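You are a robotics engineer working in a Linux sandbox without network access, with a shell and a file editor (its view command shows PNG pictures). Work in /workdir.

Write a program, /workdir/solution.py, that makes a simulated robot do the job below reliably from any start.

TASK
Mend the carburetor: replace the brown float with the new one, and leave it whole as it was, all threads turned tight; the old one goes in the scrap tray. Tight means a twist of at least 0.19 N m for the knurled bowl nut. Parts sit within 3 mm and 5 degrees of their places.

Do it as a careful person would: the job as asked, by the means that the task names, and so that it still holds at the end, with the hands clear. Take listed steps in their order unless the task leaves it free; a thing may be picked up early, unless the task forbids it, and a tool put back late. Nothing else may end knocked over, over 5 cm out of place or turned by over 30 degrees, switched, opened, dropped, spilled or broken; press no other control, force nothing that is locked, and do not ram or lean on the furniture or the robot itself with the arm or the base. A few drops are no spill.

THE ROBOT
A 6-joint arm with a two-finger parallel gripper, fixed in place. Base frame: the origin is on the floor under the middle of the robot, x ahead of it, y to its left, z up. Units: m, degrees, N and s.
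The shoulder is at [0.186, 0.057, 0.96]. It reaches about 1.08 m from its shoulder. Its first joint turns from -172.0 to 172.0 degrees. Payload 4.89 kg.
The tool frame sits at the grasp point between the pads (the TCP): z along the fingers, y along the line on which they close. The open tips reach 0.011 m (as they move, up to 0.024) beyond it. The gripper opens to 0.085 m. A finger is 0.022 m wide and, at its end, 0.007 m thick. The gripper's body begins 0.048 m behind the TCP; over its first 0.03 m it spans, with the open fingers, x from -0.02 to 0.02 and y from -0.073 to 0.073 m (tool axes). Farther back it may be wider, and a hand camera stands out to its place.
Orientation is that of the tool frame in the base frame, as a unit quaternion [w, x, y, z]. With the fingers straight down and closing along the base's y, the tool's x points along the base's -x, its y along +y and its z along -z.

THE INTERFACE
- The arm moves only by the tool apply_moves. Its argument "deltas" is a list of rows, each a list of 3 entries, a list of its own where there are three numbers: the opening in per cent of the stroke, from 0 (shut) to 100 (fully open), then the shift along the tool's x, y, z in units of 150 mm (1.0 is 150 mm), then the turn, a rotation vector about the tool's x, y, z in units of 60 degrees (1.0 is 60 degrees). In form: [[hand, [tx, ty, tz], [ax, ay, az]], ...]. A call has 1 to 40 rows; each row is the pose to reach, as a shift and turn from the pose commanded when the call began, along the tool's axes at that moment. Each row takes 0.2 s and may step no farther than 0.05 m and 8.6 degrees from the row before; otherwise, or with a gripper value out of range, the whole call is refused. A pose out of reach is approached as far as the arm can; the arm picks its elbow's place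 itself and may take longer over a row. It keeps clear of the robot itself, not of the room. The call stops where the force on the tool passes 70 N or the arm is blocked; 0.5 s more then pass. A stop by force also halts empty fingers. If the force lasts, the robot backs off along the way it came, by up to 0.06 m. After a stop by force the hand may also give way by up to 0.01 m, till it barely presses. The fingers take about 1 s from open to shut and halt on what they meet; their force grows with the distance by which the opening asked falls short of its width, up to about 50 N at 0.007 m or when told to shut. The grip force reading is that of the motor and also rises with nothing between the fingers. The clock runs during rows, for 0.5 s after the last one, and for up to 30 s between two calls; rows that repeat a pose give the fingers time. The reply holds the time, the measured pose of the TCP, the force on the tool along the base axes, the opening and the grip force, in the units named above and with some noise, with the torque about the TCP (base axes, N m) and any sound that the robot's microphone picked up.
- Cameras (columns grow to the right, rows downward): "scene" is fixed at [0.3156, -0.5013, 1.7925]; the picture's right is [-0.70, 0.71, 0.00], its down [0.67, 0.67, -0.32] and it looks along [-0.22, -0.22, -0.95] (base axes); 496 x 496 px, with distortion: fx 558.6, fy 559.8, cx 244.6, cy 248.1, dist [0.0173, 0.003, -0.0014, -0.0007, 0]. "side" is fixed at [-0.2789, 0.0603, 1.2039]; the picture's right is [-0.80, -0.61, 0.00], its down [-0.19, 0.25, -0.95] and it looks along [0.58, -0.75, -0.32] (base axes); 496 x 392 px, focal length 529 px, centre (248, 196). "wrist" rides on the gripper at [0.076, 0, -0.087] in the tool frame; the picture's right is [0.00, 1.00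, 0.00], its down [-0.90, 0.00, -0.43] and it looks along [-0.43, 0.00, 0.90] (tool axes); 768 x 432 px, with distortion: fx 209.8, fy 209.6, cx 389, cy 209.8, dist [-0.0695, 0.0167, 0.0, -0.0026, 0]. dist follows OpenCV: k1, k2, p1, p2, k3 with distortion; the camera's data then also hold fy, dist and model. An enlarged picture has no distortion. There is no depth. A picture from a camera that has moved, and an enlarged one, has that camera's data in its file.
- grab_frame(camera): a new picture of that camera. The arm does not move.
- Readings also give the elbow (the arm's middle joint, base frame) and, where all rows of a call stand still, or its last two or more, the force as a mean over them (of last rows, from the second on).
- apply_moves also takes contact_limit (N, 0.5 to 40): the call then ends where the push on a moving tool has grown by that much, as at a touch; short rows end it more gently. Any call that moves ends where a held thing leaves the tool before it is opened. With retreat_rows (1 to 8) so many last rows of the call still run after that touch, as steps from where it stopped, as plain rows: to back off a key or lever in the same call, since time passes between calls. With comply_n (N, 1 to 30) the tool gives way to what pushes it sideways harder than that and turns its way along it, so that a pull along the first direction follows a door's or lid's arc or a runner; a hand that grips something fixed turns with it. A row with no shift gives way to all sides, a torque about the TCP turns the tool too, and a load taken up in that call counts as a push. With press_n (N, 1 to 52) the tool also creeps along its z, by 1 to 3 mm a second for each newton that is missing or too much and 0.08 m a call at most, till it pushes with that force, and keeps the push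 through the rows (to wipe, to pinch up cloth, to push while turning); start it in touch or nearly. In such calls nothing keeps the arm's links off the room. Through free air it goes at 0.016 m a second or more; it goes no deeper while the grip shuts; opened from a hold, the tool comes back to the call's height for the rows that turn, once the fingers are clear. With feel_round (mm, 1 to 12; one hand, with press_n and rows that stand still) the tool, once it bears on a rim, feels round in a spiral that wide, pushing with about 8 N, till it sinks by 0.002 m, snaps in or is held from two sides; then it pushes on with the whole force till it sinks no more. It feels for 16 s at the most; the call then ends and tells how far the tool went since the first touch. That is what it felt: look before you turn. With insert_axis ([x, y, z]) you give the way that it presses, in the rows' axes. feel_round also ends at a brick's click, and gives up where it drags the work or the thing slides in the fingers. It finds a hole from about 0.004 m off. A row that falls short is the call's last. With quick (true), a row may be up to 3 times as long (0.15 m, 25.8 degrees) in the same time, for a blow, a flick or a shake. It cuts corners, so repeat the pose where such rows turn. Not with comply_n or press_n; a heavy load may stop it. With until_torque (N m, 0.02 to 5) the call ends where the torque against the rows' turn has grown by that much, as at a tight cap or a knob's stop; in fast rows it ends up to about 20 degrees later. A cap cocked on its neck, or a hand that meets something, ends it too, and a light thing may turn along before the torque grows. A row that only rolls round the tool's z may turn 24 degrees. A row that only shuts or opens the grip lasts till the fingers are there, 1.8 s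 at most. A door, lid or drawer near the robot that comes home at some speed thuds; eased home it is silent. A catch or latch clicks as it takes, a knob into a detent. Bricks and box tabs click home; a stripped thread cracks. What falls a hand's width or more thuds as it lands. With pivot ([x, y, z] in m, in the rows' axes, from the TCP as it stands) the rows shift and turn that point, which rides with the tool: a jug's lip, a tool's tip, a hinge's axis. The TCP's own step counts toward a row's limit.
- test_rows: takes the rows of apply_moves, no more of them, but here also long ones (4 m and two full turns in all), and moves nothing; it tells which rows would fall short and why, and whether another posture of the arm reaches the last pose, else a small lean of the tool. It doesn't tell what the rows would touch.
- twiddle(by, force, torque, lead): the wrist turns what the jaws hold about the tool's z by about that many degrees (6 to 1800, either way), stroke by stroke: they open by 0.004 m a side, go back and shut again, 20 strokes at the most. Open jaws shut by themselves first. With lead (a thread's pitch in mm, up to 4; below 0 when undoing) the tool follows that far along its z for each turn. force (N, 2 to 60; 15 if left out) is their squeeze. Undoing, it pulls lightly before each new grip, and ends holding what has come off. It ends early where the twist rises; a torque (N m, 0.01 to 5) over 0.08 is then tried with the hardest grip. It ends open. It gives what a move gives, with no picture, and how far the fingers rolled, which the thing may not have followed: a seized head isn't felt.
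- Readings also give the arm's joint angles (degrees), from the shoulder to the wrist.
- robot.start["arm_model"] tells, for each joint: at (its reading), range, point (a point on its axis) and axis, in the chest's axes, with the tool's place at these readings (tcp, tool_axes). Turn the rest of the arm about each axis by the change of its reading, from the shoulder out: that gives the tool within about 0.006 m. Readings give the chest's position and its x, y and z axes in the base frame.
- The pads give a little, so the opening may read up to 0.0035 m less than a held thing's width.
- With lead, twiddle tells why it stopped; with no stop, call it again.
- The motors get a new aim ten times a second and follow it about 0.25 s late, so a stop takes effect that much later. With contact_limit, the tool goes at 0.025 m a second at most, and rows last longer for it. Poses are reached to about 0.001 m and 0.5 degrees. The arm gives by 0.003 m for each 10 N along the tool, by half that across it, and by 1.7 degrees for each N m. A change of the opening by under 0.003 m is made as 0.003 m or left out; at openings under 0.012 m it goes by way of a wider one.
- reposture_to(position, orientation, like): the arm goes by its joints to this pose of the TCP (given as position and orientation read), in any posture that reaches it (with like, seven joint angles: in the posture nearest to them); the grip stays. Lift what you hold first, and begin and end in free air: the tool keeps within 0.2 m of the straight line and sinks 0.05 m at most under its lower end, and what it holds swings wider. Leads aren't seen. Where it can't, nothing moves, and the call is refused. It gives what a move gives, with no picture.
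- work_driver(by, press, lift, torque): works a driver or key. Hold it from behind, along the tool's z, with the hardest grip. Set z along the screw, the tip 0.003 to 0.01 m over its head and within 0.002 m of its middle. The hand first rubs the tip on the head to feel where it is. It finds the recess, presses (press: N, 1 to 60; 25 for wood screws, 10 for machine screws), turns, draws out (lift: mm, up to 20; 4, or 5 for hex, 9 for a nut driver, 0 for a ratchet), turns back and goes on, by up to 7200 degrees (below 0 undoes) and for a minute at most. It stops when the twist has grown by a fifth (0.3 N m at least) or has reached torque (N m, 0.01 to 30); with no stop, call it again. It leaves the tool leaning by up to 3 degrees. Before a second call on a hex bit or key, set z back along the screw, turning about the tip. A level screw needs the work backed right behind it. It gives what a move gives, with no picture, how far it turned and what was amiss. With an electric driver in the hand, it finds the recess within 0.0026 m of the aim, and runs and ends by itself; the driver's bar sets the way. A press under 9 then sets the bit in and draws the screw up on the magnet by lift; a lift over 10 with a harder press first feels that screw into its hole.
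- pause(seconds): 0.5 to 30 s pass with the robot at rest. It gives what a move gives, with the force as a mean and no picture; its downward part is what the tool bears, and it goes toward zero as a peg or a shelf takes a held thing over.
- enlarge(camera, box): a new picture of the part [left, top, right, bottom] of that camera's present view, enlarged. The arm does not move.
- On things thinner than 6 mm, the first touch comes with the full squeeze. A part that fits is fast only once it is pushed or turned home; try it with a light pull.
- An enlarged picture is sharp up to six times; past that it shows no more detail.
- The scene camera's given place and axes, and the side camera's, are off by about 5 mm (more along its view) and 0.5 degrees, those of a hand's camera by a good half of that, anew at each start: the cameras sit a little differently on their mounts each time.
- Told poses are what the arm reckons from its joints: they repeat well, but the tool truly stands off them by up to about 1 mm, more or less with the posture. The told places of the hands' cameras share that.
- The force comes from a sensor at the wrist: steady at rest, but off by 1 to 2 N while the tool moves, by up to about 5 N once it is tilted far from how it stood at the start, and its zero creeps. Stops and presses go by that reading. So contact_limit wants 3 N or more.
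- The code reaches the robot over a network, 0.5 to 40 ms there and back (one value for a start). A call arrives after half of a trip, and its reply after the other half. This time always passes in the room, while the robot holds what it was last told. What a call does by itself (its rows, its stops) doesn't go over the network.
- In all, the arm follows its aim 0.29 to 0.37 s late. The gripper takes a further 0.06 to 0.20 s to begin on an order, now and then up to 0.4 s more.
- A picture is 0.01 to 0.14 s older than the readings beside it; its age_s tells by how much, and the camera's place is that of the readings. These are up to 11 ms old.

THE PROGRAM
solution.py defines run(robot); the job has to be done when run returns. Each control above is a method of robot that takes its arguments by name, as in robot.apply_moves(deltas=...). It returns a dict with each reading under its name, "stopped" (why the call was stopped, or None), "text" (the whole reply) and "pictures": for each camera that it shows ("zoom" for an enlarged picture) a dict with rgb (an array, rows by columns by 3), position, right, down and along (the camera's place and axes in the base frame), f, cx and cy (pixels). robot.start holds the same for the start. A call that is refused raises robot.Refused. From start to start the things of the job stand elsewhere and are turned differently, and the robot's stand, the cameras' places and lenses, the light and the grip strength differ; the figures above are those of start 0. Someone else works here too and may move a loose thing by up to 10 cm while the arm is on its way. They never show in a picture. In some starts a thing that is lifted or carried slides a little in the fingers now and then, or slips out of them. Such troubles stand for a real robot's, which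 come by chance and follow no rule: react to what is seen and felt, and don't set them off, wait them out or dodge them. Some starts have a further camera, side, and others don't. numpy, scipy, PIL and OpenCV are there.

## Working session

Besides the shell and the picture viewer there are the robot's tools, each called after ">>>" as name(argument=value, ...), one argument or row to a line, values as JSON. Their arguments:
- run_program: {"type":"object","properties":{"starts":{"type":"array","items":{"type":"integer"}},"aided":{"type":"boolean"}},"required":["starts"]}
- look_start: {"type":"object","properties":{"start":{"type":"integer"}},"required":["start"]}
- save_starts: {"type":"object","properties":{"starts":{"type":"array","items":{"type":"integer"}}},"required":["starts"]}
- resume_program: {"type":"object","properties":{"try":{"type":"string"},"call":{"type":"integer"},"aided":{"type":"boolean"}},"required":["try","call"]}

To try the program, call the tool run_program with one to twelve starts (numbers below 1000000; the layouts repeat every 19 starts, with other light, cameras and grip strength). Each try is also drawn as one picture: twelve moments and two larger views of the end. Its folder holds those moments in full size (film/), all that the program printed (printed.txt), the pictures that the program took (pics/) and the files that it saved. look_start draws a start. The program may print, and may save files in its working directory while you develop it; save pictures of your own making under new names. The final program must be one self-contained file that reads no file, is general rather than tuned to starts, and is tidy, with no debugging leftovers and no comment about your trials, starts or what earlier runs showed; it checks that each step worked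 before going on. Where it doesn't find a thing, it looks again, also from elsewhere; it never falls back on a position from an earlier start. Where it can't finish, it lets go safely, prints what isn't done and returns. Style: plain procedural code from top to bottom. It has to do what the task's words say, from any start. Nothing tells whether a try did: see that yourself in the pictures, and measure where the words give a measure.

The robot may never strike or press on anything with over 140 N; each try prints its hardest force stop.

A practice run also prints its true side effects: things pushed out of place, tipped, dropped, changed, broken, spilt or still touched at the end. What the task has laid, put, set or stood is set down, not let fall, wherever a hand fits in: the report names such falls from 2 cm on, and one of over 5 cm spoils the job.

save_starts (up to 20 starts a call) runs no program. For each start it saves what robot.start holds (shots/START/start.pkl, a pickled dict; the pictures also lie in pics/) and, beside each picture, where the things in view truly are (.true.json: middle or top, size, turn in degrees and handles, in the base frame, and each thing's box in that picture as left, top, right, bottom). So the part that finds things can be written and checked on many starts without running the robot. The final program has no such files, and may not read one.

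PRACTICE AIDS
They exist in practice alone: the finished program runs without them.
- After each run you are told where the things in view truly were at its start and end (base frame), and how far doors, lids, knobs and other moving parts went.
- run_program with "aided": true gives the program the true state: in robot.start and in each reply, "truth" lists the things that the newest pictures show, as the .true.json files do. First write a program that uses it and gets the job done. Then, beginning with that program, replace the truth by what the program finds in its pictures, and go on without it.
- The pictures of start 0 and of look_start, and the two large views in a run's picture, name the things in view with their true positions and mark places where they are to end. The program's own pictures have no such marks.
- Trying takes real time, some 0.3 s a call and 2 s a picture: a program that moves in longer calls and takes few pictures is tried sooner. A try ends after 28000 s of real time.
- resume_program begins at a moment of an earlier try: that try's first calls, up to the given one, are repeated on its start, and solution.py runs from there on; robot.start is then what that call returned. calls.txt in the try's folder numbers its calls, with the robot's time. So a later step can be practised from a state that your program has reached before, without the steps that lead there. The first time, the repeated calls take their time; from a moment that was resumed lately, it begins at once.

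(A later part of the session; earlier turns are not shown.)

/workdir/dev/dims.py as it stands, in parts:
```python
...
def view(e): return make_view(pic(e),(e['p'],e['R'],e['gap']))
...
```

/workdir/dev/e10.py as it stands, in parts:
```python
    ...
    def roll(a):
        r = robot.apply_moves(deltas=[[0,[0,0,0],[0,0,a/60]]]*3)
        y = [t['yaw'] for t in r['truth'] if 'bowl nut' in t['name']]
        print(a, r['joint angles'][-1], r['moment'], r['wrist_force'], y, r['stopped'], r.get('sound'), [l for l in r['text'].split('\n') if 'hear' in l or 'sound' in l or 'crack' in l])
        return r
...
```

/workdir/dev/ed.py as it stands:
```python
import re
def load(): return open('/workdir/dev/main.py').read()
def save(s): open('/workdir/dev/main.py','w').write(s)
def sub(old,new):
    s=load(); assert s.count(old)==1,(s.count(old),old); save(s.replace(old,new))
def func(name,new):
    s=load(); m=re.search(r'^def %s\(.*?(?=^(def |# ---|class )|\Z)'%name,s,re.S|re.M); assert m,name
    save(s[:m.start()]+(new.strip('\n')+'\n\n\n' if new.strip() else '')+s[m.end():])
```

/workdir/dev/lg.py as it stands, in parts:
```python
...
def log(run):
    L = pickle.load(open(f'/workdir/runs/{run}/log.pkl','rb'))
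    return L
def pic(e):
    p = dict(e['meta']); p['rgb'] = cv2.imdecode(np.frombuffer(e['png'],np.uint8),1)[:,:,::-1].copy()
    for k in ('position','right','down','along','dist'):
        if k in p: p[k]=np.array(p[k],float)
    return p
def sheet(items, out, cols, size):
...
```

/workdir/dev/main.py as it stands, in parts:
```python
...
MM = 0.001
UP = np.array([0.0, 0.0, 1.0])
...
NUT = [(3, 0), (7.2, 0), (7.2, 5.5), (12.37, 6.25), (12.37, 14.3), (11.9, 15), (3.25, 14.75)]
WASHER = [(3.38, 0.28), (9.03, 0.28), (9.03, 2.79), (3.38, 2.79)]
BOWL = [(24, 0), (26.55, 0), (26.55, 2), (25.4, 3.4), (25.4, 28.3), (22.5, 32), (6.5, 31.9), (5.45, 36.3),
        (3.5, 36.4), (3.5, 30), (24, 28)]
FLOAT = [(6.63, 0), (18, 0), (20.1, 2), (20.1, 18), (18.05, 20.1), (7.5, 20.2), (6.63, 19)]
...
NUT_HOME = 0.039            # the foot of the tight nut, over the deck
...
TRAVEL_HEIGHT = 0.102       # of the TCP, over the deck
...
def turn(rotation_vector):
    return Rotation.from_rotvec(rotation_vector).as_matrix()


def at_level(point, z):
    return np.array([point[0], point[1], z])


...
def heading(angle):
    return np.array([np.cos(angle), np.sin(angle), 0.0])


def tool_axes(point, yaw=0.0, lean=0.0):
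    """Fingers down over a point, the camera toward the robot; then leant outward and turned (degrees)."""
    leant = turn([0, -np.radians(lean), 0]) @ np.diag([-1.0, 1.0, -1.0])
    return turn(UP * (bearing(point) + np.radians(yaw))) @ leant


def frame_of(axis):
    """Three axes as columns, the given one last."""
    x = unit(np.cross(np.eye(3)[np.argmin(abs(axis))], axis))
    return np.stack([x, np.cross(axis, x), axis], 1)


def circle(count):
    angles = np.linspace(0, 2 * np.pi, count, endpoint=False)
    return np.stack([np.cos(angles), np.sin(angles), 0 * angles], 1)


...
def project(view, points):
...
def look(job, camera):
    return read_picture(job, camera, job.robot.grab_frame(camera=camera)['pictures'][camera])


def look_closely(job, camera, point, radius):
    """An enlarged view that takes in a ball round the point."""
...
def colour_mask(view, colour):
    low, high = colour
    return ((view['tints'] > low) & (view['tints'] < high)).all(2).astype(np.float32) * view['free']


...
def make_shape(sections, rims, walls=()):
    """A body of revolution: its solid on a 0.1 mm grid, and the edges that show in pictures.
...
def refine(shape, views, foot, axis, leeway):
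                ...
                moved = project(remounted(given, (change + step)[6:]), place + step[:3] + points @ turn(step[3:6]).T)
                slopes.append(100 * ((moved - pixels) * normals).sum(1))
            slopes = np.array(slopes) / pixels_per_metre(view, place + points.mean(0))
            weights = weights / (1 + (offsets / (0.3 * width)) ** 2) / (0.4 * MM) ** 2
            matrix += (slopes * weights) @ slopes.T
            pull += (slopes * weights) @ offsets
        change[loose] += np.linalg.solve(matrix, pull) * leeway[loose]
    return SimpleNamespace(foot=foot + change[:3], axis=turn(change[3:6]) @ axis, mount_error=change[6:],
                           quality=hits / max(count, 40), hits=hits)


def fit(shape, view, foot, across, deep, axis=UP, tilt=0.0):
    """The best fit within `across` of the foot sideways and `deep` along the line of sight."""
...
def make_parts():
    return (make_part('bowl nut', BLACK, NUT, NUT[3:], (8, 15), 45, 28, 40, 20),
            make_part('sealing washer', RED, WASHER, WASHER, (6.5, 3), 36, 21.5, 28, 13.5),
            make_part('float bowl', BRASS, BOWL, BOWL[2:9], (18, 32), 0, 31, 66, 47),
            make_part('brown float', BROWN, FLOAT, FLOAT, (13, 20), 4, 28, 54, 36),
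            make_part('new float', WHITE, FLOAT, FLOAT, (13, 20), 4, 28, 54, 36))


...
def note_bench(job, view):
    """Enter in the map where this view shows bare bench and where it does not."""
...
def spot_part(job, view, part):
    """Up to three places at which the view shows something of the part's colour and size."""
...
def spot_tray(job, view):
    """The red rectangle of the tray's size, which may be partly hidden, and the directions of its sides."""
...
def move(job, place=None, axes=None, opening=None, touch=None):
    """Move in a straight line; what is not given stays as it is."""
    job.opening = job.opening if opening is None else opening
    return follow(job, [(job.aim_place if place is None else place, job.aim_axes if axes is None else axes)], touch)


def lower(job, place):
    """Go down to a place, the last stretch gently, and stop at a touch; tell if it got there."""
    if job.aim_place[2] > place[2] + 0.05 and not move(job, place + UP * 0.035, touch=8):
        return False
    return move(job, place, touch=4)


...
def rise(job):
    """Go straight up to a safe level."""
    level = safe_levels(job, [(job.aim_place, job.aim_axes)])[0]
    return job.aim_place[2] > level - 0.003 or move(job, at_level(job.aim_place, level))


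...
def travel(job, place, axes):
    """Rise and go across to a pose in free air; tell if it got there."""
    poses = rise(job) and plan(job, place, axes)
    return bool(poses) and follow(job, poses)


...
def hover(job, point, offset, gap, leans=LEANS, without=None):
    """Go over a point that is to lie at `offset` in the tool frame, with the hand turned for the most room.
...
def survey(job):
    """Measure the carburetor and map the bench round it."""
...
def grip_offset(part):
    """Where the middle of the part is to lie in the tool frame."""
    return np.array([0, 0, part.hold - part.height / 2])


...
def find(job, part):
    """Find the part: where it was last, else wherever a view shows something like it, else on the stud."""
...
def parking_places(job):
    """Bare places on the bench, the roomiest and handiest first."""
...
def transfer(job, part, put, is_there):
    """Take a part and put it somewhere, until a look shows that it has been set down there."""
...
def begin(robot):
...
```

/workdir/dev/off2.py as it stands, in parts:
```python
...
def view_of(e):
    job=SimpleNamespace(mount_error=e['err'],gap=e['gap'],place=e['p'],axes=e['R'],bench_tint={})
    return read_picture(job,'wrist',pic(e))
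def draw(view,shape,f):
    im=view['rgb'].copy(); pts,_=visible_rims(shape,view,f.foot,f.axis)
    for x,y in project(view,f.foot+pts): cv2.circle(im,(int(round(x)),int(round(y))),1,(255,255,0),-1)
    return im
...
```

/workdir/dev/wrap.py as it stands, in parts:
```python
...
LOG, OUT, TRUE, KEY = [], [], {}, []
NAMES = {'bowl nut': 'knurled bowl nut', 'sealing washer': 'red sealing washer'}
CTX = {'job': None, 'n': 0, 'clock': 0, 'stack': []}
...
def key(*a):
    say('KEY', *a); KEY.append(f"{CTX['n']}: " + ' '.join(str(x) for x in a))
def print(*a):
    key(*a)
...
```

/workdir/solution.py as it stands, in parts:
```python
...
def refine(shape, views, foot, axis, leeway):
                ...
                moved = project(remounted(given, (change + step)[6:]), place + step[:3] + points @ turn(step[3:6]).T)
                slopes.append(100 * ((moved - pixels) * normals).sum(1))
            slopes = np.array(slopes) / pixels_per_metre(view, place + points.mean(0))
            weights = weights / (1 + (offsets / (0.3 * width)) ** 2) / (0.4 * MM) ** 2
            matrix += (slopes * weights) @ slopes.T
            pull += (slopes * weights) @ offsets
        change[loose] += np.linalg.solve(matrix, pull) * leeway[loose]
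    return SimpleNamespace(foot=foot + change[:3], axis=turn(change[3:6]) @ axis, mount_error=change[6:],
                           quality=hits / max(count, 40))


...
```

View /tmp/m1.png

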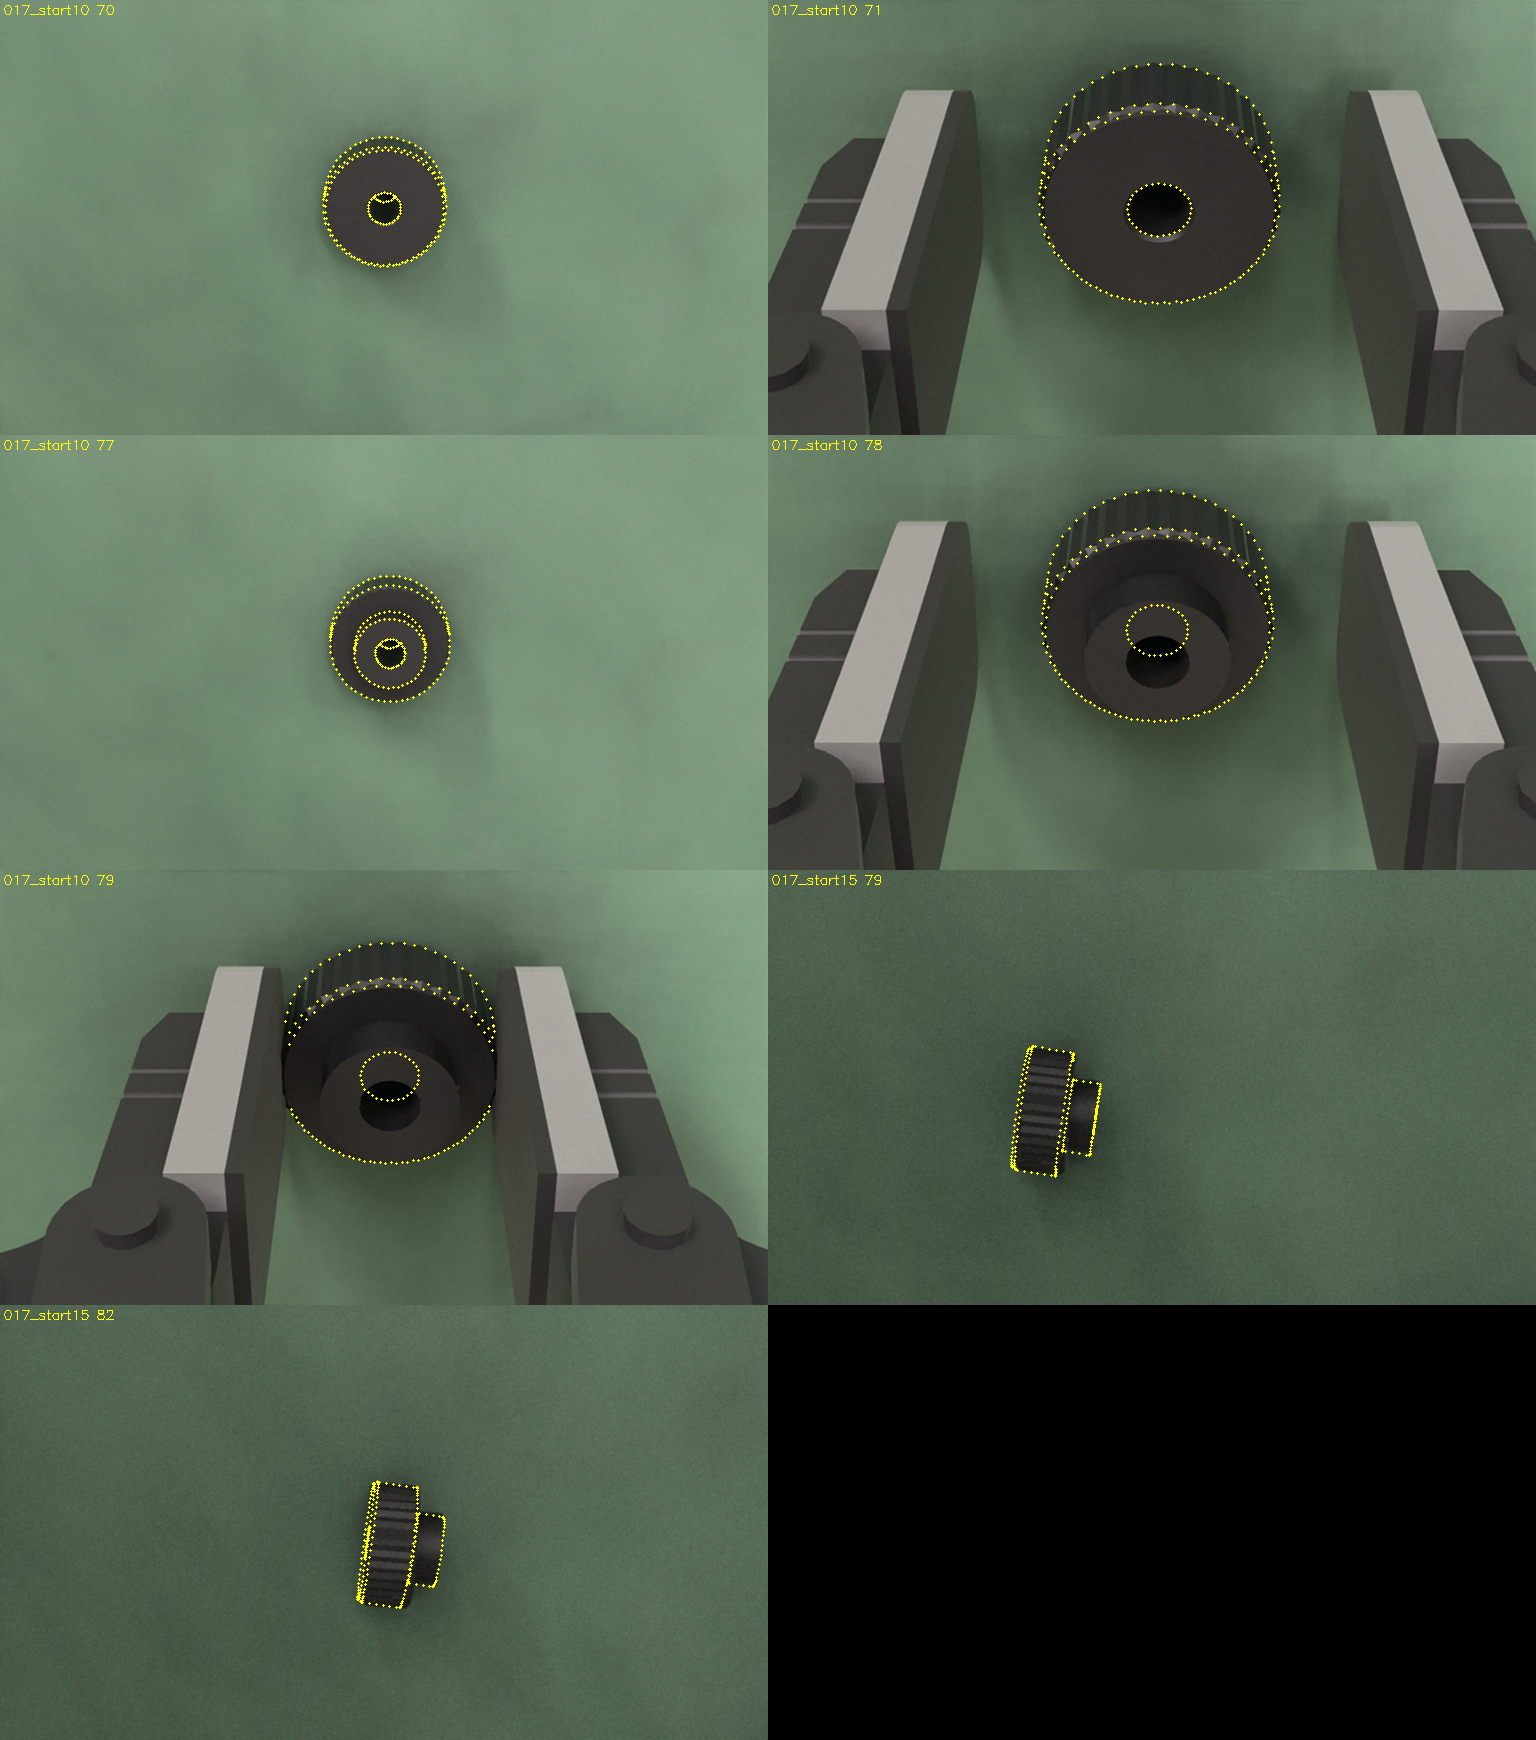

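```bash
cd /workdir && cat > dev/h1.py <<'E'


# ================================================================ practice harness: tip parts and picture them
def _run(robot):
    job = begin(robot)
    nut, washer, bowl, old_float, new_float = make_parts()
    job.nut = nut
    rng = np.random.default_rng(int(abs(job.place[0]) * 1e4))
    first = survey(job)
    job.tray = spot_tray(job, first)
    new_float.place = next(iter(spot_part(job, first, new_float)), None)
    for part in (nut, washer, bowl, old_float):
        part.place = job.deck + UP * (NUT_HOME if part is nut else part.seat)
    for part in (nut, washer, bowl):
        transfer(job, part, park, is_parked)
    transfer(job, old_float, park, is_parked)
    for part in (nut, bowl, old_float, new_float):
        for trial in range(3):
            find(job, part)
            axes = hover(job, part.place + UP * part.height / 2, grip_offset(part), part.opening, leans=[30], without=part)
            if axes is None: break
            lower(job, part.place + UP * (part.height / 2 + 0.003) - axes @ grip_offset(part))
            move(job, opening=part.squeeze)
            move(job, job.aim_place + UP * 0.04)
            lean = rng.uniform(-62, -48)
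            yaw = rng.choice([-80, 80])
            spot = next(parking_places(job))
            travel(job, at_level(spot, job.deck[2] + TRAVEL_HEIGHT), tool_axes(spot, yaw, lean))
            lower(job, at_level(spot, job.bench + 0.02 + part.radius + rng.uniform(0.005, 0.04)))
            move(job, opening=part.opening)
            job.robot.pause(seconds=3)
            rise(job)
            move(job, axes=tool_axes(spot))
            look(job, 'wrist'); look(job, 'scene')
            t = TRUE[NAMES.get(part.name, part.name)]
            key('dropped', part.name, t['centre'], t['tilt'], t['n'] >= CTX['n'] - 1)
            c = np.array(t['centre'])
            part.place = at_level(c, job.bench)
            CTX['stack'].append('tipped ' + part.name)
            for yaw, h in ((0, 0), (60, 0), (-60, 0)):
                if travel(job, at_level(c, job.deck[2] + TRAVEL_HEIGHT - h), tool_axes(c, yaw)):
                    note_bench(job, look(job, 'wrist'))
                    look_closely(job, 'wrist', c, part.radius + part.height / 4 + 0.012)
            CTX['stack'].pop()
            if 10 < t['tilt'] and not (part in (old_float, new_float) and t['tilt'] > 170): break
E
cat dev/main.py dev/wrap.py dev/h1.py > solution.py
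```

```text
(no output)
```

>>> run_program(
  starts=[3,8,9,13],
  aided=true,
)

```text
start 3: the program ran to its end; ended at 689 s after 379 calls; force stops 0; side effects: none; picture: runs/018_start3/film.png
truly, at the start (base frame, m): new float middle [0.883, -0.028, 0.75], turned -57.0 degrees; float bowl middle [0.775, -0.07, 0.826], turned -90.0 degrees; knurled bowl nut middle [0.775, -0.07, 0.854], turned -90.0 degrees; scrap tray top [0.775, 0.19, 0.744], turned -90.0 degrees; carburetor parts board middle [0.765, -0.265, 0.752], turned -90.0 degrees
truly, at the end (base frame, m): new float middle [0.655, -0.132, 0.76], turned 159.0 degrees; float bowl middle [0.66, -0.036, 0.758], turned -3.0 degrees; red sealing washer middle [0.672, 0.006, 0.741], turned -81.0 degrees; knurled bowl nut middle [0.605, 0.003, 0.753], turned -173.0 degrees; brown float middle [0.76, 0.036, 0.76], turned -5.0 degrees; scrap tray top [0.775, 0.19, 0.744], turned -90.0 degrees; carburetor parts board middle [0.765, -0.265, 0.752], turned -90.0 degrees; scrap tray middle [0.775, 0.19, 0.755], turned -90.0 degrees; blue-topped workpiece middle [0.34, -0.325, 0.75], turned 180.0 degrees; short parallel middle [0.365, -0.42, 0.748], turned 180.0 degrees
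163: dropped bowl nut [0.605, 0.003, 0.753] 90 True
197: dropped float bowl [0.66, -0.036, 0.758] 180 True
231: dropped brown float [0.744, 0.095, 0.75] 180 True
265: dropped brown float [0.669, -0.121, 0.75] 0 True
299: dropped brown float [0.76, 0.036, 0.76] 90 True
333: dropped new float [0.643, -0.201, 0.75] 180 True
367: dropped new float [0.655, -0.132, 0.76] 90 True
calls 379 tests 61 pics 115 clock 688.6 real 598 cpu 22 nut yaw -173.0

start 8: the program ran to its end; ended at 693 s after 375 calls; force stops 0; side effects: none; picture: runs/018_start8/film.png
truly, at the start (base frame, m): new float middle [0.754, -0.194, 0.75], turned 155.0 degrees; float bowl middle [0.875, -0.22, 0.826], turned -90.0 degrees; knurled bowl nut middle [0.875, -0.22, 0.854], turned -90.0 degrees; scrap tray top [0.916, -0.079, 0.744], turned -99.0 degrees; tall flange nut middle [0.831, 0.161, 0.754], turned -90.0 degrees; tall flange nut middle [0.831, 0.217, 0.754], turned -90.0 degrees
truly, at the end (base frame, m): new float middle [0.738, -0.366, 0.76], turned 142.0 degrees; float bowl middle [0.81, -0.008, 0.758], turned -63.0 degrees; red sealing washer middle [0.791, -0.115, 0.741], turned -79.0 degrees; knurled bowl nut middle [0.714, -0.123, 0.747], turned 137.0 degrees; brown float middle [0.711, -0.216, 0.75], turned -56.0 degrees; scrap tray top [0.916, -0.079, 0.744], turned -99.0 degrees; carburetor parts board middle [0.865, -0.415, 0.752], turned -90.0 degrees; blue-topped workpiece middle [0.44, -0.475, 0.75], turned 180.0 degrees; scrap tray middle [0.916, -0.079, 0.755], turned -99.0 degrees; short parallel middle [0.465, -0.57, 0.748], turned 180.0 degrees; short parallel middle [0.415, -0.57, 0.748], turned 180.0 degrees; strap clamp middle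 [0.443, -0.645, 0.745], turned 180.0 degrees
159: dropped bowl nut [0.714, -0.123, 0.747] 180 True
193: dropped float bowl [0.81, -0.008, 0.758] 180 True
227: dropped brown float [0.783, -0.248, 0.75] 180 True
261: dropped brown float [0.767, -0.296, 0.75] 0 True
295: dropped brown float [0.711, -0.216, 0.75] 180 True
329: dropped new float [0.783, -0.271, 0.75] 180 True
363: dropped new float [0.738, -0.366, 0.76] 90 True
calls 375 tests 60 pics 113 clock 693.1 real 615 cpu 21 nut yaw 137.0

start 9: the program ran to its end; ended at 600 s after 305 calls; force stops 0; side effects: none; picture: runs/018_start9/film.png
truly, at the start (base frame, m): new float middle [0.791, 0.064, 0.75], turned -23.0 degrees; float bowl middle [0.825, -0.07, 0.826], turned -90.0 degrees; knurled bowl nut middle [0.825, -0.07, 0.854], turned -90.0 degrees; scrap tray top [0.825, 0.19, 0.744], turned -90.0 degrees; blue-topped workpiece middle [0.39, -0.325, 0.75], turned 180.0 degrees
truly, at the end (base frame, m): new float middle [0.852, 0.087, 0.76], turned 46.0 degrees; float bowl middle [0.721, -0.147, 0.766], turned 142.0 degrees; red sealing washer middle [0.723, 0.005, 0.741], turned -81.0 degrees; knurled bowl nut middle [0.703, 0.082, 0.747], turned 7.0 degrees; brown float middle [0.553, -0.046, 0.76], turned -16.0 degrees; scrap tray top [0.825, 0.19, 0.744], turned -90.0 degrees; scrap tray middle [0.825, 0.19, 0.755], turned -90.0 degrees; bearing cup middle [0.847, 0.311, 0.761], turned -90.0 degrees; tall flange nut middle [0.781, 0.311, 0.754], turned -90.0 degrees; carburetor leaflet middle [1.131, 0.066, 0.873], turned -105.0 degrees; bearing cup middle [0.847, 0.367, 0.761], turned -90.0 degrees; tall flange nut middle [0.781, 0.367, 0.754], turned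 -90.0 degrees; joint parts board middle [0.815, 0.395, 0.747], turned -90.0 degrees; bearing cup middle [0.847, 0.423, 0.761], turned -90.0 degrees; tall flange nut middle [0.781, 0.423, 0.754], turned -90.0 degrees; carburetor parts board middle [0.815, -0.265, 0.752], turned -90.0 degrees
158: dropped bowl nut [0.703, 0.082, 0.747] 180 True
192: dropped float bowl [0.721, -0.147, 0.766] 90 True
226: dropped brown float [0.553, -0.046, 0.76] 90 True
260: dropped new float [0.687, -0.092, 0.75] 180 True
293: dropped new float [0.852, 0.087, 0.76] 90 True
calls 305 tests 48 pics 93 clock 600.1 real 516 cpu 19 nut yaw 7.0

start 13: the program ran to its end; ended at 541 s after 264 calls; force stops 0; side effects: cb nut on the floor; picture: runs/018_start13/film.png
truly, at the start (base frame, m): new float middle [0.703, 0.015, 0.75], turned -138.0 degrees; float bowl middle [0.825, -0.17, 0.826], turned -90.0 degrees; knurled bowl nut middle [0.825, -0.17, 0.854], turned -90.0 degrees; scrap tray top [0.825, 0.09, 0.744], turned -90.0 degrees
truly, at the end (base frame, m): new float middle [0.726, -0.198, 0.76], turned 172.0 degrees; float bowl middle [0.695, -0.1, 0.766], turned 21.0 degrees; red sealing washer middle [0.723, -0.098, 0.741], turned -84.0 degrees; knurled bowl nut middle [0.422, -0.836, 0.007], turned -102.0 degrees; brown float middle [0.791, -0.076, 0.76], turned 105.0 degrees; scrap tray top [0.825, 0.09, 0.744], turned -90.0 degrees; carburetor parts board middle [0.815, -0.365, 0.752], turned -90.0 degrees; scrap tray middle [0.825, 0.09, 0.755], turned -90.0 degrees; carburetor leaflet middle [1.117, -0.281, 0.873], turned -93.0 degrees; blue-topped workpiece middle [0.39, -0.425, 0.75], turned 180.0 degrees; tall flange nut middle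 [0.781, 0.211, 0.754], turned -90.0 degrees
155: pause heard: thud, thud, thud, thud
159: dropped bowl nut [0.422, -0.836, 0.007] 180 True
184: dropped float bowl [0.695, -0.1, 0.766] 90 True
218: dropped brown float [0.791, -0.076, 0.76] 90 True
252: dropped new float [0.726, -0.198, 0.76] 90 True
calls 264 tests 42 pics 77 clock 541.4 real 493 cpu 17 nut yaw -102.0
```

```bash
cd /workdir && python - <<'E'
import sys; sys.path.insert(0,'dev')
from lg import *
items=[]
for run in ('018_start3','018_start8','018_start9','018_start13'):
    L=log(run)
    z=[(i,e) for i,e in enumerate(L) if 'tipped' in e['tag'] and 'dist' not in e['meta']]
    for i,e in z[::3]:
        im=pic(e)['rgb'][:,140:-140]
        items.append((im,f"{run[4:]} {i} "+e['tag'][11:]))
print(len(items))
sheet(items,'/tmp/m1.png',6,320)
E
```

```text
22
```

View /tmp/m1.png

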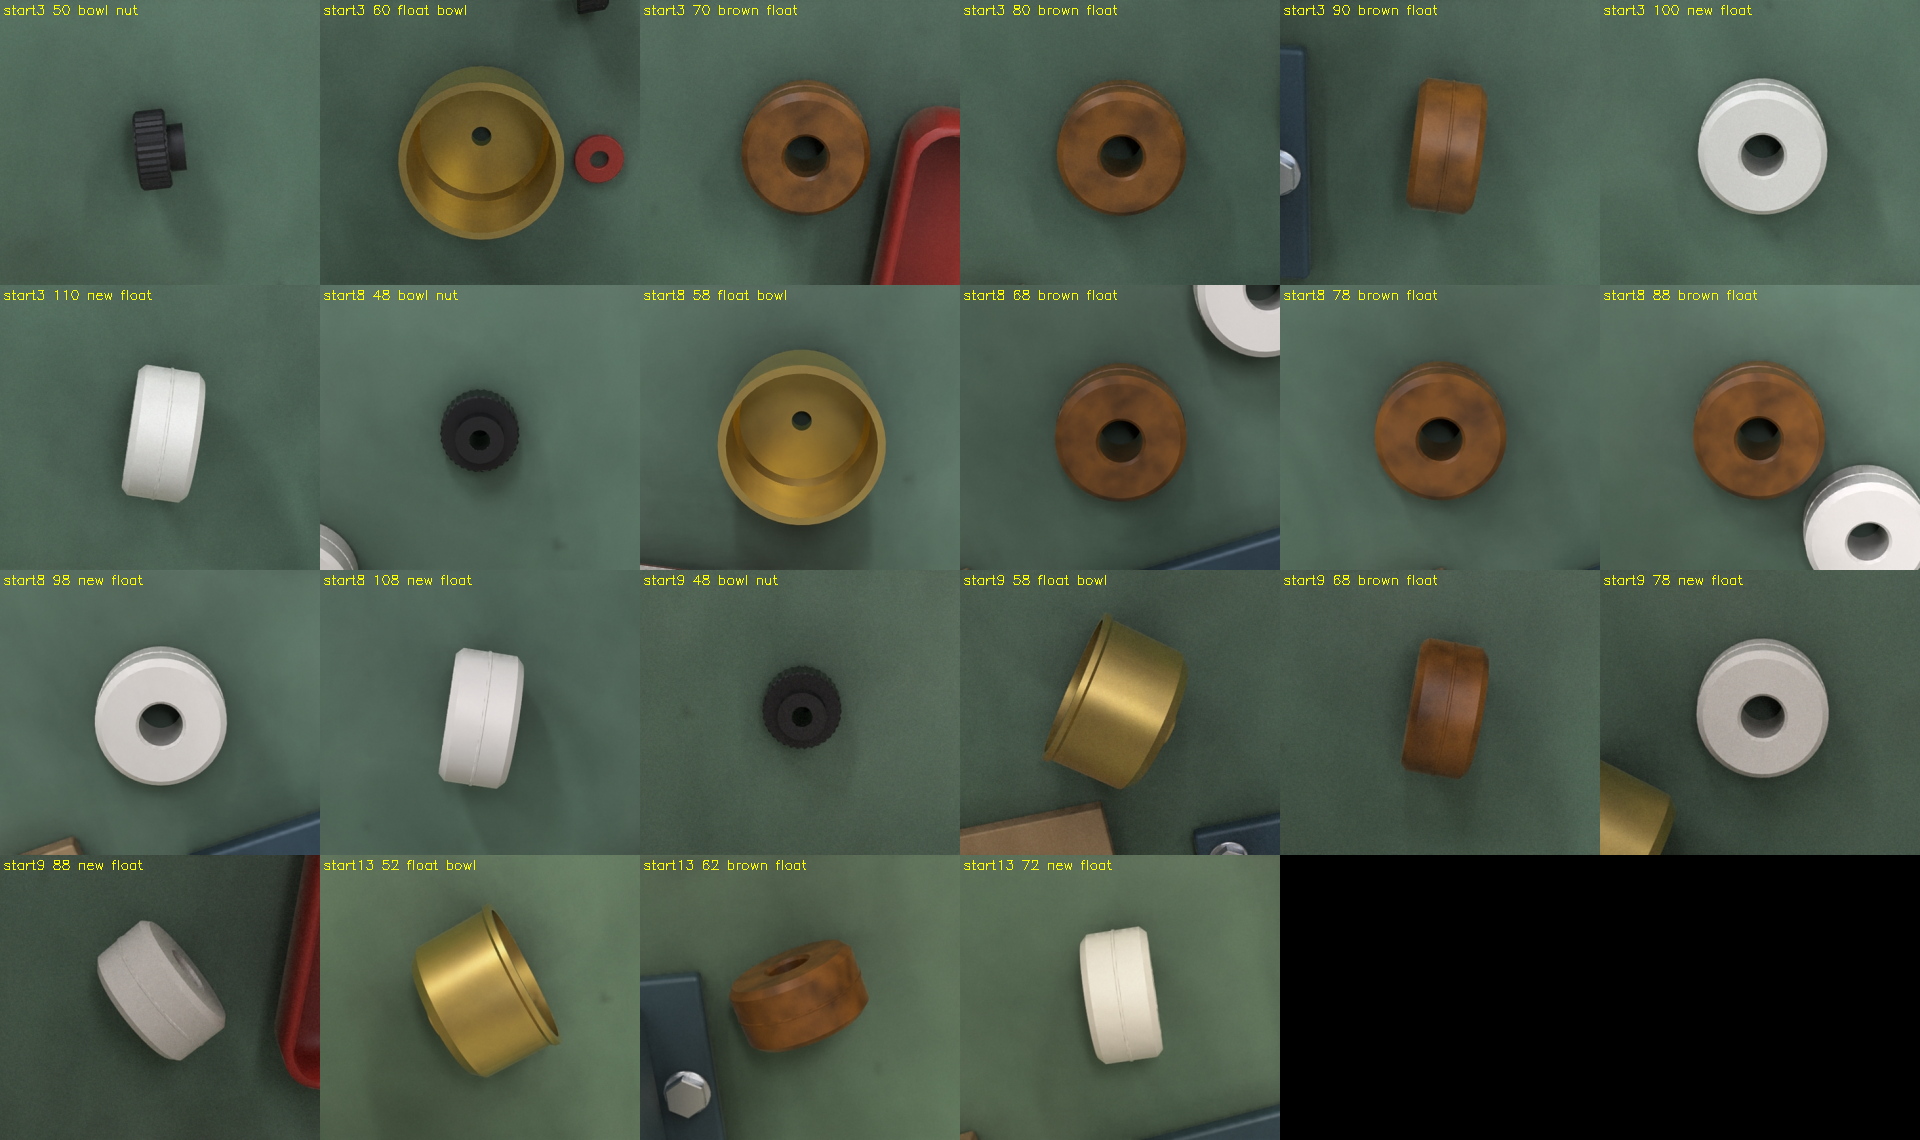

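```bash
cd /workdir && python - <<'E'
import sys; sys.path.insert(0,'dev')
from ed import *
sub("quality=hits / max(count, 40), hits=hits)","quality=hits / max(count, 40))")
sub("""BOWL = [(24, 0), (26.55, 0), (26.55, 2), (25.4, 3.4), (25.4, 28.3), (22.5, 32), (6.5, 31.9), (5.45, 36.3),
        (3.5, 36.4), (3.5, 30), (24, 28)]""","""BOWL = [(24, 0), (26.55, 0), (26.55, 2), (25.4, 3.4), (25.4, 28.3), (22.5, 32), (6.5, 31.9), (5.45, 36.3),
        (3.5, 36.4), (3.5, 30), (21.5, 30), (24, 27.5)]""")
E
cat > dev/off3.py <<'E'
import sys, time; sys.path.insert(0,'/workdir/dev')
from lg import log, pic, sheet
from main import *
from off2 import view_of, draw
nut,washer,bowl,old,new=parts=make_parts()
for p,sec,walls,tilts in ((nut,NUT,[NUT[1:3],NUT[3:5]],(50,90,180)),(washer,WASHER,[],()),(bowl,BOWL,[BOWL[3:5]],(90,166,180)),(old,FLOAT,[FLOAT[2:4]],(90,)),(new,FLOAT,[FLOAT[2:4]],(90,))):
    walls=[NUT[1:3],NUT[3:5]] if p is nut else walls
    p.shape=make_shape([sec],sec,walls); p.tilts=tilts
    p.rings=np.array([(circle(24)*r+UP*z)*MM for r,z in sec]); p.hull=p.rings.reshape(-1,3)
def foot_height(part,axis): return -(part.hull@frame_of(axis)[2]).min()
def draw_part(part,view,foot,axis):
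    rings=foot+part.rings@frame_of(axis).T
    quads=np.stack([np.roll(rings,s,(0,1)) for s in ((0,0),(1,0),(1,1),(0,1))],2).reshape(-1,4,3)
    faces=np.zeros(view['free'].shape,np.uint8); px=np.int32(project(view,quads)*8)
    for k in np.argsort(-np.linalg.norm(quads.mean(1)-view['origin'],axis=1)):
        cv2.fillConvexPoly(faces,px[k],int(1+k//24),shift=3)
    return faces
def misfit(part,view,f):
    faces=draw_part(part,view,f.foot,f.axis)[view['free']>0]
    t=view['tints'][view['free']>0]*[3,1,1]
    n=np.bincount(faces)+1e-9
    return ((t**2).sum()-sum((np.bincount(faces,c)**2/n).sum() for c in t.T))
def outline_matches(part,view,middle,ground):
    like=cv2.resize(2*colour_mask(view,part.colour)-view['free'],None,fx=.25,fy=.25,interpolation=cv2.INTER_AREA)
    out=[]
    for tilt in (0,)+part.tilts:
        res=[]
        for a in range(0,360,10) if tilt%180 else [0]:
            axis=turn(np.radians(tilt)*heading(np.radians(a)))@UP
            foot=at_level(middle-axis*part.height/2,ground+foot_height(part,axis))
            px=project(view,foot+part.hull@frame_of(axis).T)/4; low=px.min(0)
            pat=np.zeros(np.int32(px.max(0)-low+2)[::-1],np.float32)
            cv2.fillConvexPoly(pat,cv2.convexHull(np.int32((px-low)*8)),1,shift=3)
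            _,score,_,at=cv2.minMaxLoc(cv2.filter2D(like,-1,pat,anchor=(0,0),borderType=cv2.BORDER_CONSTANT))
            shift=(np.array(at)-low)*4/view['focal']*((middle-view['origin'])@view['axes'][2])
            foot=foot+shift@view['axes'][:2]
            res.append((score,foot,axis,score/pat.sum()))
        res.sort(key=lambda r:-r[0]); out+=res[:4]
    return out
NAMES={'knurled bowl nut':nut,'red sealing washer':washer,'float bowl':bowl,'brown float':old,'new float':new}
def ident(part,v,c):
    fs=[]
    for score,foot,axis,share in outline_matches(part,v,c,0.7405):
        f=fit(part.shape,v,foot,0.003,0.008,axis,0 if abs(axis[2])>0.999 else 10); f.mis=misfit(part,v,f); f.score=score; f.share=share
        m=draw_part(part,v,f.foot,f.axis)>0; f.col=colour_mask(v,part.colour)[m].mean() if m.any() else 0; f.area=m.sum()
        fs.append(f)
    return sorted(fs,key=lambda f:f.mis)
if __name__=='__main__':
    items=[]
    todo=[('017_start10',i,'knurled bowl nut') for i in (70,71,77,78,79)]+[('017_start15',i,'knurled bowl nut') for i in (79,82)]
    for run in ('018_start3','018_start8','018_start9','018_start13'):
        for i,e in enumerate(log(run)):
            if 'tipped' in e['tag'] and 'dist' not in e['meta']:
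                n=e['tag'].split('tipped ')[1]; todo.append((run,i,{'bowl nut':'knurled bowl nut'}.get(n,n)))
    logs={}
    for run,i,name in todo:
        e=logs.setdefault(run,None) or logs.__setitem__(run,log(run)); e=logs[run][i]
        v=view_of(e); t=[t for t in e['truth'] if t['name']==name][0]; part=NAMES[name]
        if 'float' in name and 'bowl' not in name and t['tilt']%180==0 and i%10: continue
        t0=time.time(); fs=ident(part,v,np.array(t['centre'])+[0.004,-0.003,0]); f=fs[0]
        tl=lambda f:np.degrees(np.arccos(np.clip(f.axis[2],-1,1)))
        others=[g for g in fs if abs(g.axis@f.axis if part in(old,new) else max(g.axis@f.axis,0))<0.95]
        g=others[0]
        mid=f.foot+f.axis*part.height/2
        print(run,i,name[:12],t['tilt'],'-> tilt %.0f head %.0f q %.2f col %.2f err'%(tl(f),np.degrees(np.arctan2(f.axis[1],f.axis[0])),f.quality,f.col),((mid-t['centre'])*1000).round(1),'| next tilt %.0f q %.2f dmis %.4f | %.1fs'%(tl(g),g.quality,(g.mis-f.mis)/f.area,time.time()-t0))
        if t['tilt']: items.append((draw(v,part.shape,f)[:,140:-140],f'{run} {i}'))
    sheet(items[::2],'/tmp/m1.png',6,320)
E
python dev/off3.py
```

```text
017_start10 70 knurled bowl 0 -> tilt 0 head 0 q 0.78 col 0.82 err [-0.3 -0.2  2.9] | next tilt 180 q 0.44 dmis 0.0291 | 1.3s
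017_start10 71 knurled bowl 0 -> tilt 0 head 0 q 0.99 col 0.84 err [ 0.2 -0.4  1.4] | next tilt 180 q 0.60 dmis 0.0748 | 1.3s
017_start10 77 knurled bowl 180 -> tilt 0 head 0 q 0.69 col 0.82 err [-0.1 -0.3 -2. ] | next tilt 180 q 0.83 dmis 0.0146 | 1.1s
017_start10 78 knurled bowl 180 -> tilt 180 head -90 q 0.78 col 0.85 err [ 0.2 -0.6  2.7] | next tilt 0 q 0.81 dmis 0.0526 | 1.2s
017_start10 79 knurled bowl 180 -> tilt 180 head -90 q 0.72 col 0.84 err [ 0.2 -0.6  1.8] | next tilt 0 q 0.77 dmis 0.0445 | 1.2s
017_start15 79 knurled bowl 90 -> tilt 90 head -115 q 0.55 col 0.80 err [-1.1  1.1  3.1] | next tilt 180 q 0.37 dmis 0.0718 | 1.1s
017_start15 82 knurled bowl 90 -> tilt 91 head -113 q 0.69 col 0.77 err [-0.6  0.8  0.8] | next tilt 50 q 0.41 dmis 0.0842 | 0.8s
018_start3 50 knurled bowl 90 -> tilt 89 head -83 q 0.77 col 0.82 err [0.7 0.  0.1] | next tilt 48 q 0.38 dmis 0.0599 | 0.9s
018_start3 52 knurled bowl 90 -> tilt 91 head -83 q 0.81 col 0.67 err [ 0.2 -0.3  2.4] | next tilt 180 q 0.41 dmis 0.0316 | 1.1s
018_start3 54 knurled bowl 90 -> tilt 91 head -85 q 0.59 col 0.68 err [ 0.4 -0.5 -0.6] | next tilt 49 q 0.49 dmis 0.0129 | 1.1s
018_start3 60 float bowl 180 -> tilt 180 head -90 q 0.79 col 0.94 err [0.1 0.1 0.5] | next tilt 0 q 0.22 dmis 0.0644 | 1.7s
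018_start3 62 float bowl 180 -> tilt 180 head -90 q 0.79 col 0.86 err [-0.2  0.3  0.6] | next tilt 0 q 0.20 dmis 0.0932 | 1.8s
018_start3 64 float bowl 180 -> tilt 180 head -90 q 0.77 col 0.90 err [-0.1  0.   0.5] | next tilt 0 q 0.25 dmis 0.0687 | 2.1s
018_start3 70 brown float 180 -> tilt 0 head 0 q 0.87 col 0.91 err [ 0.2  0.6 -0.1] | next tilt 88 q 0.22 dmis 0.1372 | 0.8s
018_start3 80 brown float 0 -> tilt 0 head 0 q 0.87 col 0.92 err [ 0.6  0.1 -0.1] | next tilt 91 q 0.20 dmis 0.2204 | 0.9s
018_start3 90 brown float 90 -> tilt 90 head 85 q 0.88 col 0.71 err [0.  0.8 0.4] | next tilt 0 q 0.00 dmis 0.9845 | 0.7s
018_start3 92 brown float 90 -> tilt 90 head -95 q 0.92 col 0.82 err [ 0.   0.9 -0.1] | next tilt 0 q 0.19 dmis 0.2076 | 0.9s
018_start3 94 brown float 90 -> tilt 90 head 85 q 0.89 col 0.80 err [-0.   0.2 -0.6] | next tilt 0 q 0.16 dmis 0.2334 | 0.8s
018_start3 100 new float 180 -> tilt 0 head 0 q 0.78 col 0.95 err [ 0.1 -0.1  0.5] | next tilt 91 q 0.20 dmis 0.2851 | 0.9s
018_start3 110 new float 90 -> tilt 90 head -112 q 0.87 col 0.99 err [ 0.1 -0.2  1.4] | next tilt 0 q 0.10 dmis 0.4397 | 0.9s
018_start3 112 new float 90 -> tilt 90 head -112 q 0.86 col 0.98 err [-0.   0.1  0.9] | next tilt 0 q 0.16 dmis 0.1777 | 0.8s
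018_start3 114 new float 90 -> tilt 90 head 68 q 0.85 col 0.97 err [ 0.  -0.1  1.3] | next tilt 0 q 0.13 dmis 0.2154 | 0.6s
018_start8 48 knurled bowl 180 -> tilt 0 head 0 q 0.68 col 0.81 err [-0.8 -0.3 -3.5] | next tilt 180 q 0.84 dmis 0.0234 | 1.0s
018_start8 50 knurled bowl 180 -> tilt 0 head 0 q 0.65 col 0.81 err [-0.7 -0.6 -4.1] | next tilt 180 q 0.79 dmis 0.0240 | 1.0s
018_start8 52 knurled bowl 180 -> tilt 180 head -90 q 0.72 col 0.81 err [-0.9  0.3  1.7] | next tilt 0 q 0.63 dmis 0.0040 | 1.2s
018_start8 58 float bowl 180 -> tilt 180 head -90 q 0.82 col 0.93 err [-0.7 -0.4 -0.7] | next tilt 0 q 0.23 dmis 0.0619 | 2.2s
018_start8 60 float bowl 180 -> tilt 180 head -90 q 0.80 col 0.85 err [-0.5 -0.3 -0.7] | next tilt 0 q 0.22 dmis 0.0878 | 1.6s
018_start8 62 float bowl 180 -> tilt 180 head -90 q 0.83 col 0.86 err [-0.7 -0.3 -0.9] | next tilt 0 q 0.26 dmis 0.0665 | 1.6s
018_start8 70 brown float 180 -> tilt 0 head 0 q 0.85 col 0.92 err [ 0.3  0.2 -1.2] | next tilt 90 q 0.17 dmis 0.1812 | 0.6s
018_start8 80 brown float 0 -> tilt 0 head 0 q 0.86 col 0.93 err [-0.6  0.3 -1.1] | next tilt 90 q 0.18 dmis 0.1780 | 0.6s
018_start8 90 brown float 180 -> tilt 0 head 0 q 0.88 col 0.91 err [-0.6 -0.5 -0.6] | next tilt 91 q 0.17 dmis 0.1780 | 0.6s
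018_start8 100 new float 180 -> tilt 0 head 0 q 0.77 col 0.94 err [-0.6 -0.3 -0.8] | next tilt 90 q 0.17 dmis 0.3010 | 0.6s
018_start8 108 new float 90 -> tilt 90 head -127 q 0.87 col 1.00 err [-0.5 -0.1 -0.3] | next tilt 0 q 0.10 dmis 0.3777 | 1.0s
018_start8 110 new float 90 -> tilt 90 head -128 q 0.86 col 0.99 err [-0.3 -0.4 -0.3] | next tilt 0 q 0.15 dmis 0.1599 | 0.9s
018_start8 112 new float 90 -> tilt 90 head 52 q 0.85 col 0.88 err [-0.4  0.3 -0.2] | next tilt 0 q 0.18 dmis 0.2187 | 0.6s
018_start9 48 knurled bowl 180 -> tilt 0 head 0 q 0.66 col 0.81 err [-0.5  0.6 -3.3] | next tilt 180 q 0.82 dmis 0.0012 | 0.9s
018_start9 50 knurled bowl 180 -> tilt 0 head 0 q 0.68 col 0.81 err [-0.3  0.7 -3.8] | next tilt 180 q 0.79 dmis 0.0004 | 1.1s
018_start9 52 knurled bowl 180 -> tilt 180 head -90 q 0.83 col 0.81 err [-0.3  1.3  2.2] | next tilt 0 q 0.65 dmis 0.0076 | 1.3s
018_start9 58 float bowl 90 -> tilt 90 head 52 q 0.80 col 0.97 err [ 0.9 -0.2 -1.7] | next tilt 90 q 0.24 dmis 0.0628 | 2.4s
018_start9 60 float bowl 90 -> tilt 90 head 52 q 0.81 col 0.95 err [ 0.6  0.3 -1.6] | next tilt 90 q 0.39 dmis 0.0229 | 2.3s
018_start9 62 float bowl 90 -> tilt 90 head 52 q 0.79 col 0.92 err [ 0.4 -0.6 -1.8] | next tilt 90 q 0.21 dmis 0.0527 | 2.0s
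018_start9 68 brown float 90 -> tilt 90 head -106 q 0.65 col 0.83 err [ 0.5  0.3 -1.5] | next tilt 0 q 0.12 dmis 0.3434 | 0.8s
018_start9 70 brown float 90 -> tilt 90 head -106 q 0.68 col 0.93 err [ 0.2  1.  -1.4] | next tilt 0 q 0.22 dmis 0.2205 | 0.9s
018_start9 72 brown float 90 -> tilt 90 head 74 q 0.84 col 0.77 err [ 0.3 -0.1 -1.5] | next tilt 0 q 0.16 dmis 0.2443 | 0.9s
018_start9 80 new float 180 -> tilt 0 head 0 q 0.82 col 0.93 err [-0.3  0.8 -0.2] | next tilt 91 q 0.21 dmis 0.3274 | 0.9s
018_start9 88 new float 90 -> tilt 90 head 136 q 0.83 col 1.00 err [-0.2  0.5  0.1] | next tilt 0 q 0.15 dmis 0.3030 | 0.9s
018_start9 90 new float 90 -> tilt 88 head 139 q 0.39 col 0.98 err [-0.8  2.4 -3.8] | next tilt 0 q 0.14 dmis 0.4686 | 0.9s
018_start9 92 new float 90 -> tilt 90 head 136 q 0.83 col 0.98 err [-0.1  0.5 -0.3] | next tilt 0 q 0.16 dmis 0.1611 | 0.9s
018_start13 52 float bowl 90 -> tilt 90 head -69 q 0.80 col 0.95 err [ 1.1 -1.3 -0.3] | next tilt 90 q 0.31 dmis 0.0346 | 2.2s
018_start13 54 float bowl 90 -> tilt 90 head -70 q 0.81 col 0.91 err [ 1.4 -0.1 -0.3] | next tilt 89 q 0.45 dmis 0.0296 | 2.3s
018_start13 56 float bowl 90 -> tilt 90 head -69 q 0.82 col 0.95 err [ 0.4 -1.1  0.3] | next tilt 91 q 0.37 dmis 0.0263 | 1.9s
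018_start13 62 brown float 90 -> tilt 90 head -165 q 0.92 col 0.94 err [ 0.2 -1.9  0.5] | next tilt 0 q 0.16 dmis 0.2020 | 0.8s
018_start13 64 brown float 90 -> tilt 90 head -165 q 0.88 col 0.92 err [ 0.6 -0.7  0.3] | next tilt 0 q 0.11 dmis 0.2493 | 0.9s
018_start13 66 brown float 90 -> tilt 90 head 14 q 0.40 col 0.92 err [-0.7 -2.1 -0.9] | next tilt 0 q 0.13 dmis 0.2587 | 0.8s
018_start13 72 new float 90 -> tilt 91 head 82 q 0.89 col 0.99 err [-0.2 -0.6  3. ] | next tilt 0 q 0.09 dmis 0.3771 | 0.8s
018_start13 74 new float 90 -> tilt 90 head -98 q 0.85 col 0.96 err [ 0.3 -0.8  2.1] | next tilt 0 q 0.13 dmis 0.2907 | 0.7s
018_start13 76 new float 90 -> tilt 90 head 82 q 0.87 col 0.98 err [-0.3 -0.5  2. ] | next tilt 0 q 0.16 dmis 0.1615 | 0.6s
```

```bash
cd /workdir && cat > dev/t4.py <<'E'
import sys; sys.path.insert(0,'/workdir/dev')
from off3 import *
N2=[(3.15,0),(7.2,0),(7.2,5.5),(11.9,5.55),(12.37,6.25),(12.37,14.3),(11.9,15),(3.25,14.75)]
sh=make_shape([N2],N2,[N2[1:3],N2[4:6]])
items=[]
for run,i,ax in (('017_start10',78,-UP),('017_start10',79,-UP),('018_start3',52,heading(np.radians(-83))),('018_start8',50,-UP)):
    e=log(run)[i]; v=view_of(e); t=[t for t in e['truth'] if t['name']=='knurled bowl nut'][0]
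    f=fit(sh,v,np.array(t['centre'])-ax*0.0075,0.003,0.008,ax,0 if ax[2] else 10)
    print(f.quality,(f.foot+f.axis*0.0075-t['centre'])*1000)
    v['rgb']=np.uint8(np.clip(v['rgb']*2.0,0,255)); im=draw(v,sh,f)
    items.append((im[:,170:-170] if i>70 else im[110:-110,280:-280],''))
sheet(items,'/tmp/m1.png',2,900)
E
python dev/t4.py
```

```text
0.84914917 [ 0.398 -0.645  2.265]
0.79587567 [ 0.262 -0.639  1.608]
0.76736426 [ 0.096 -0.412  2.986]
0.7694622 [-1.326 -1.482  4.493]
```

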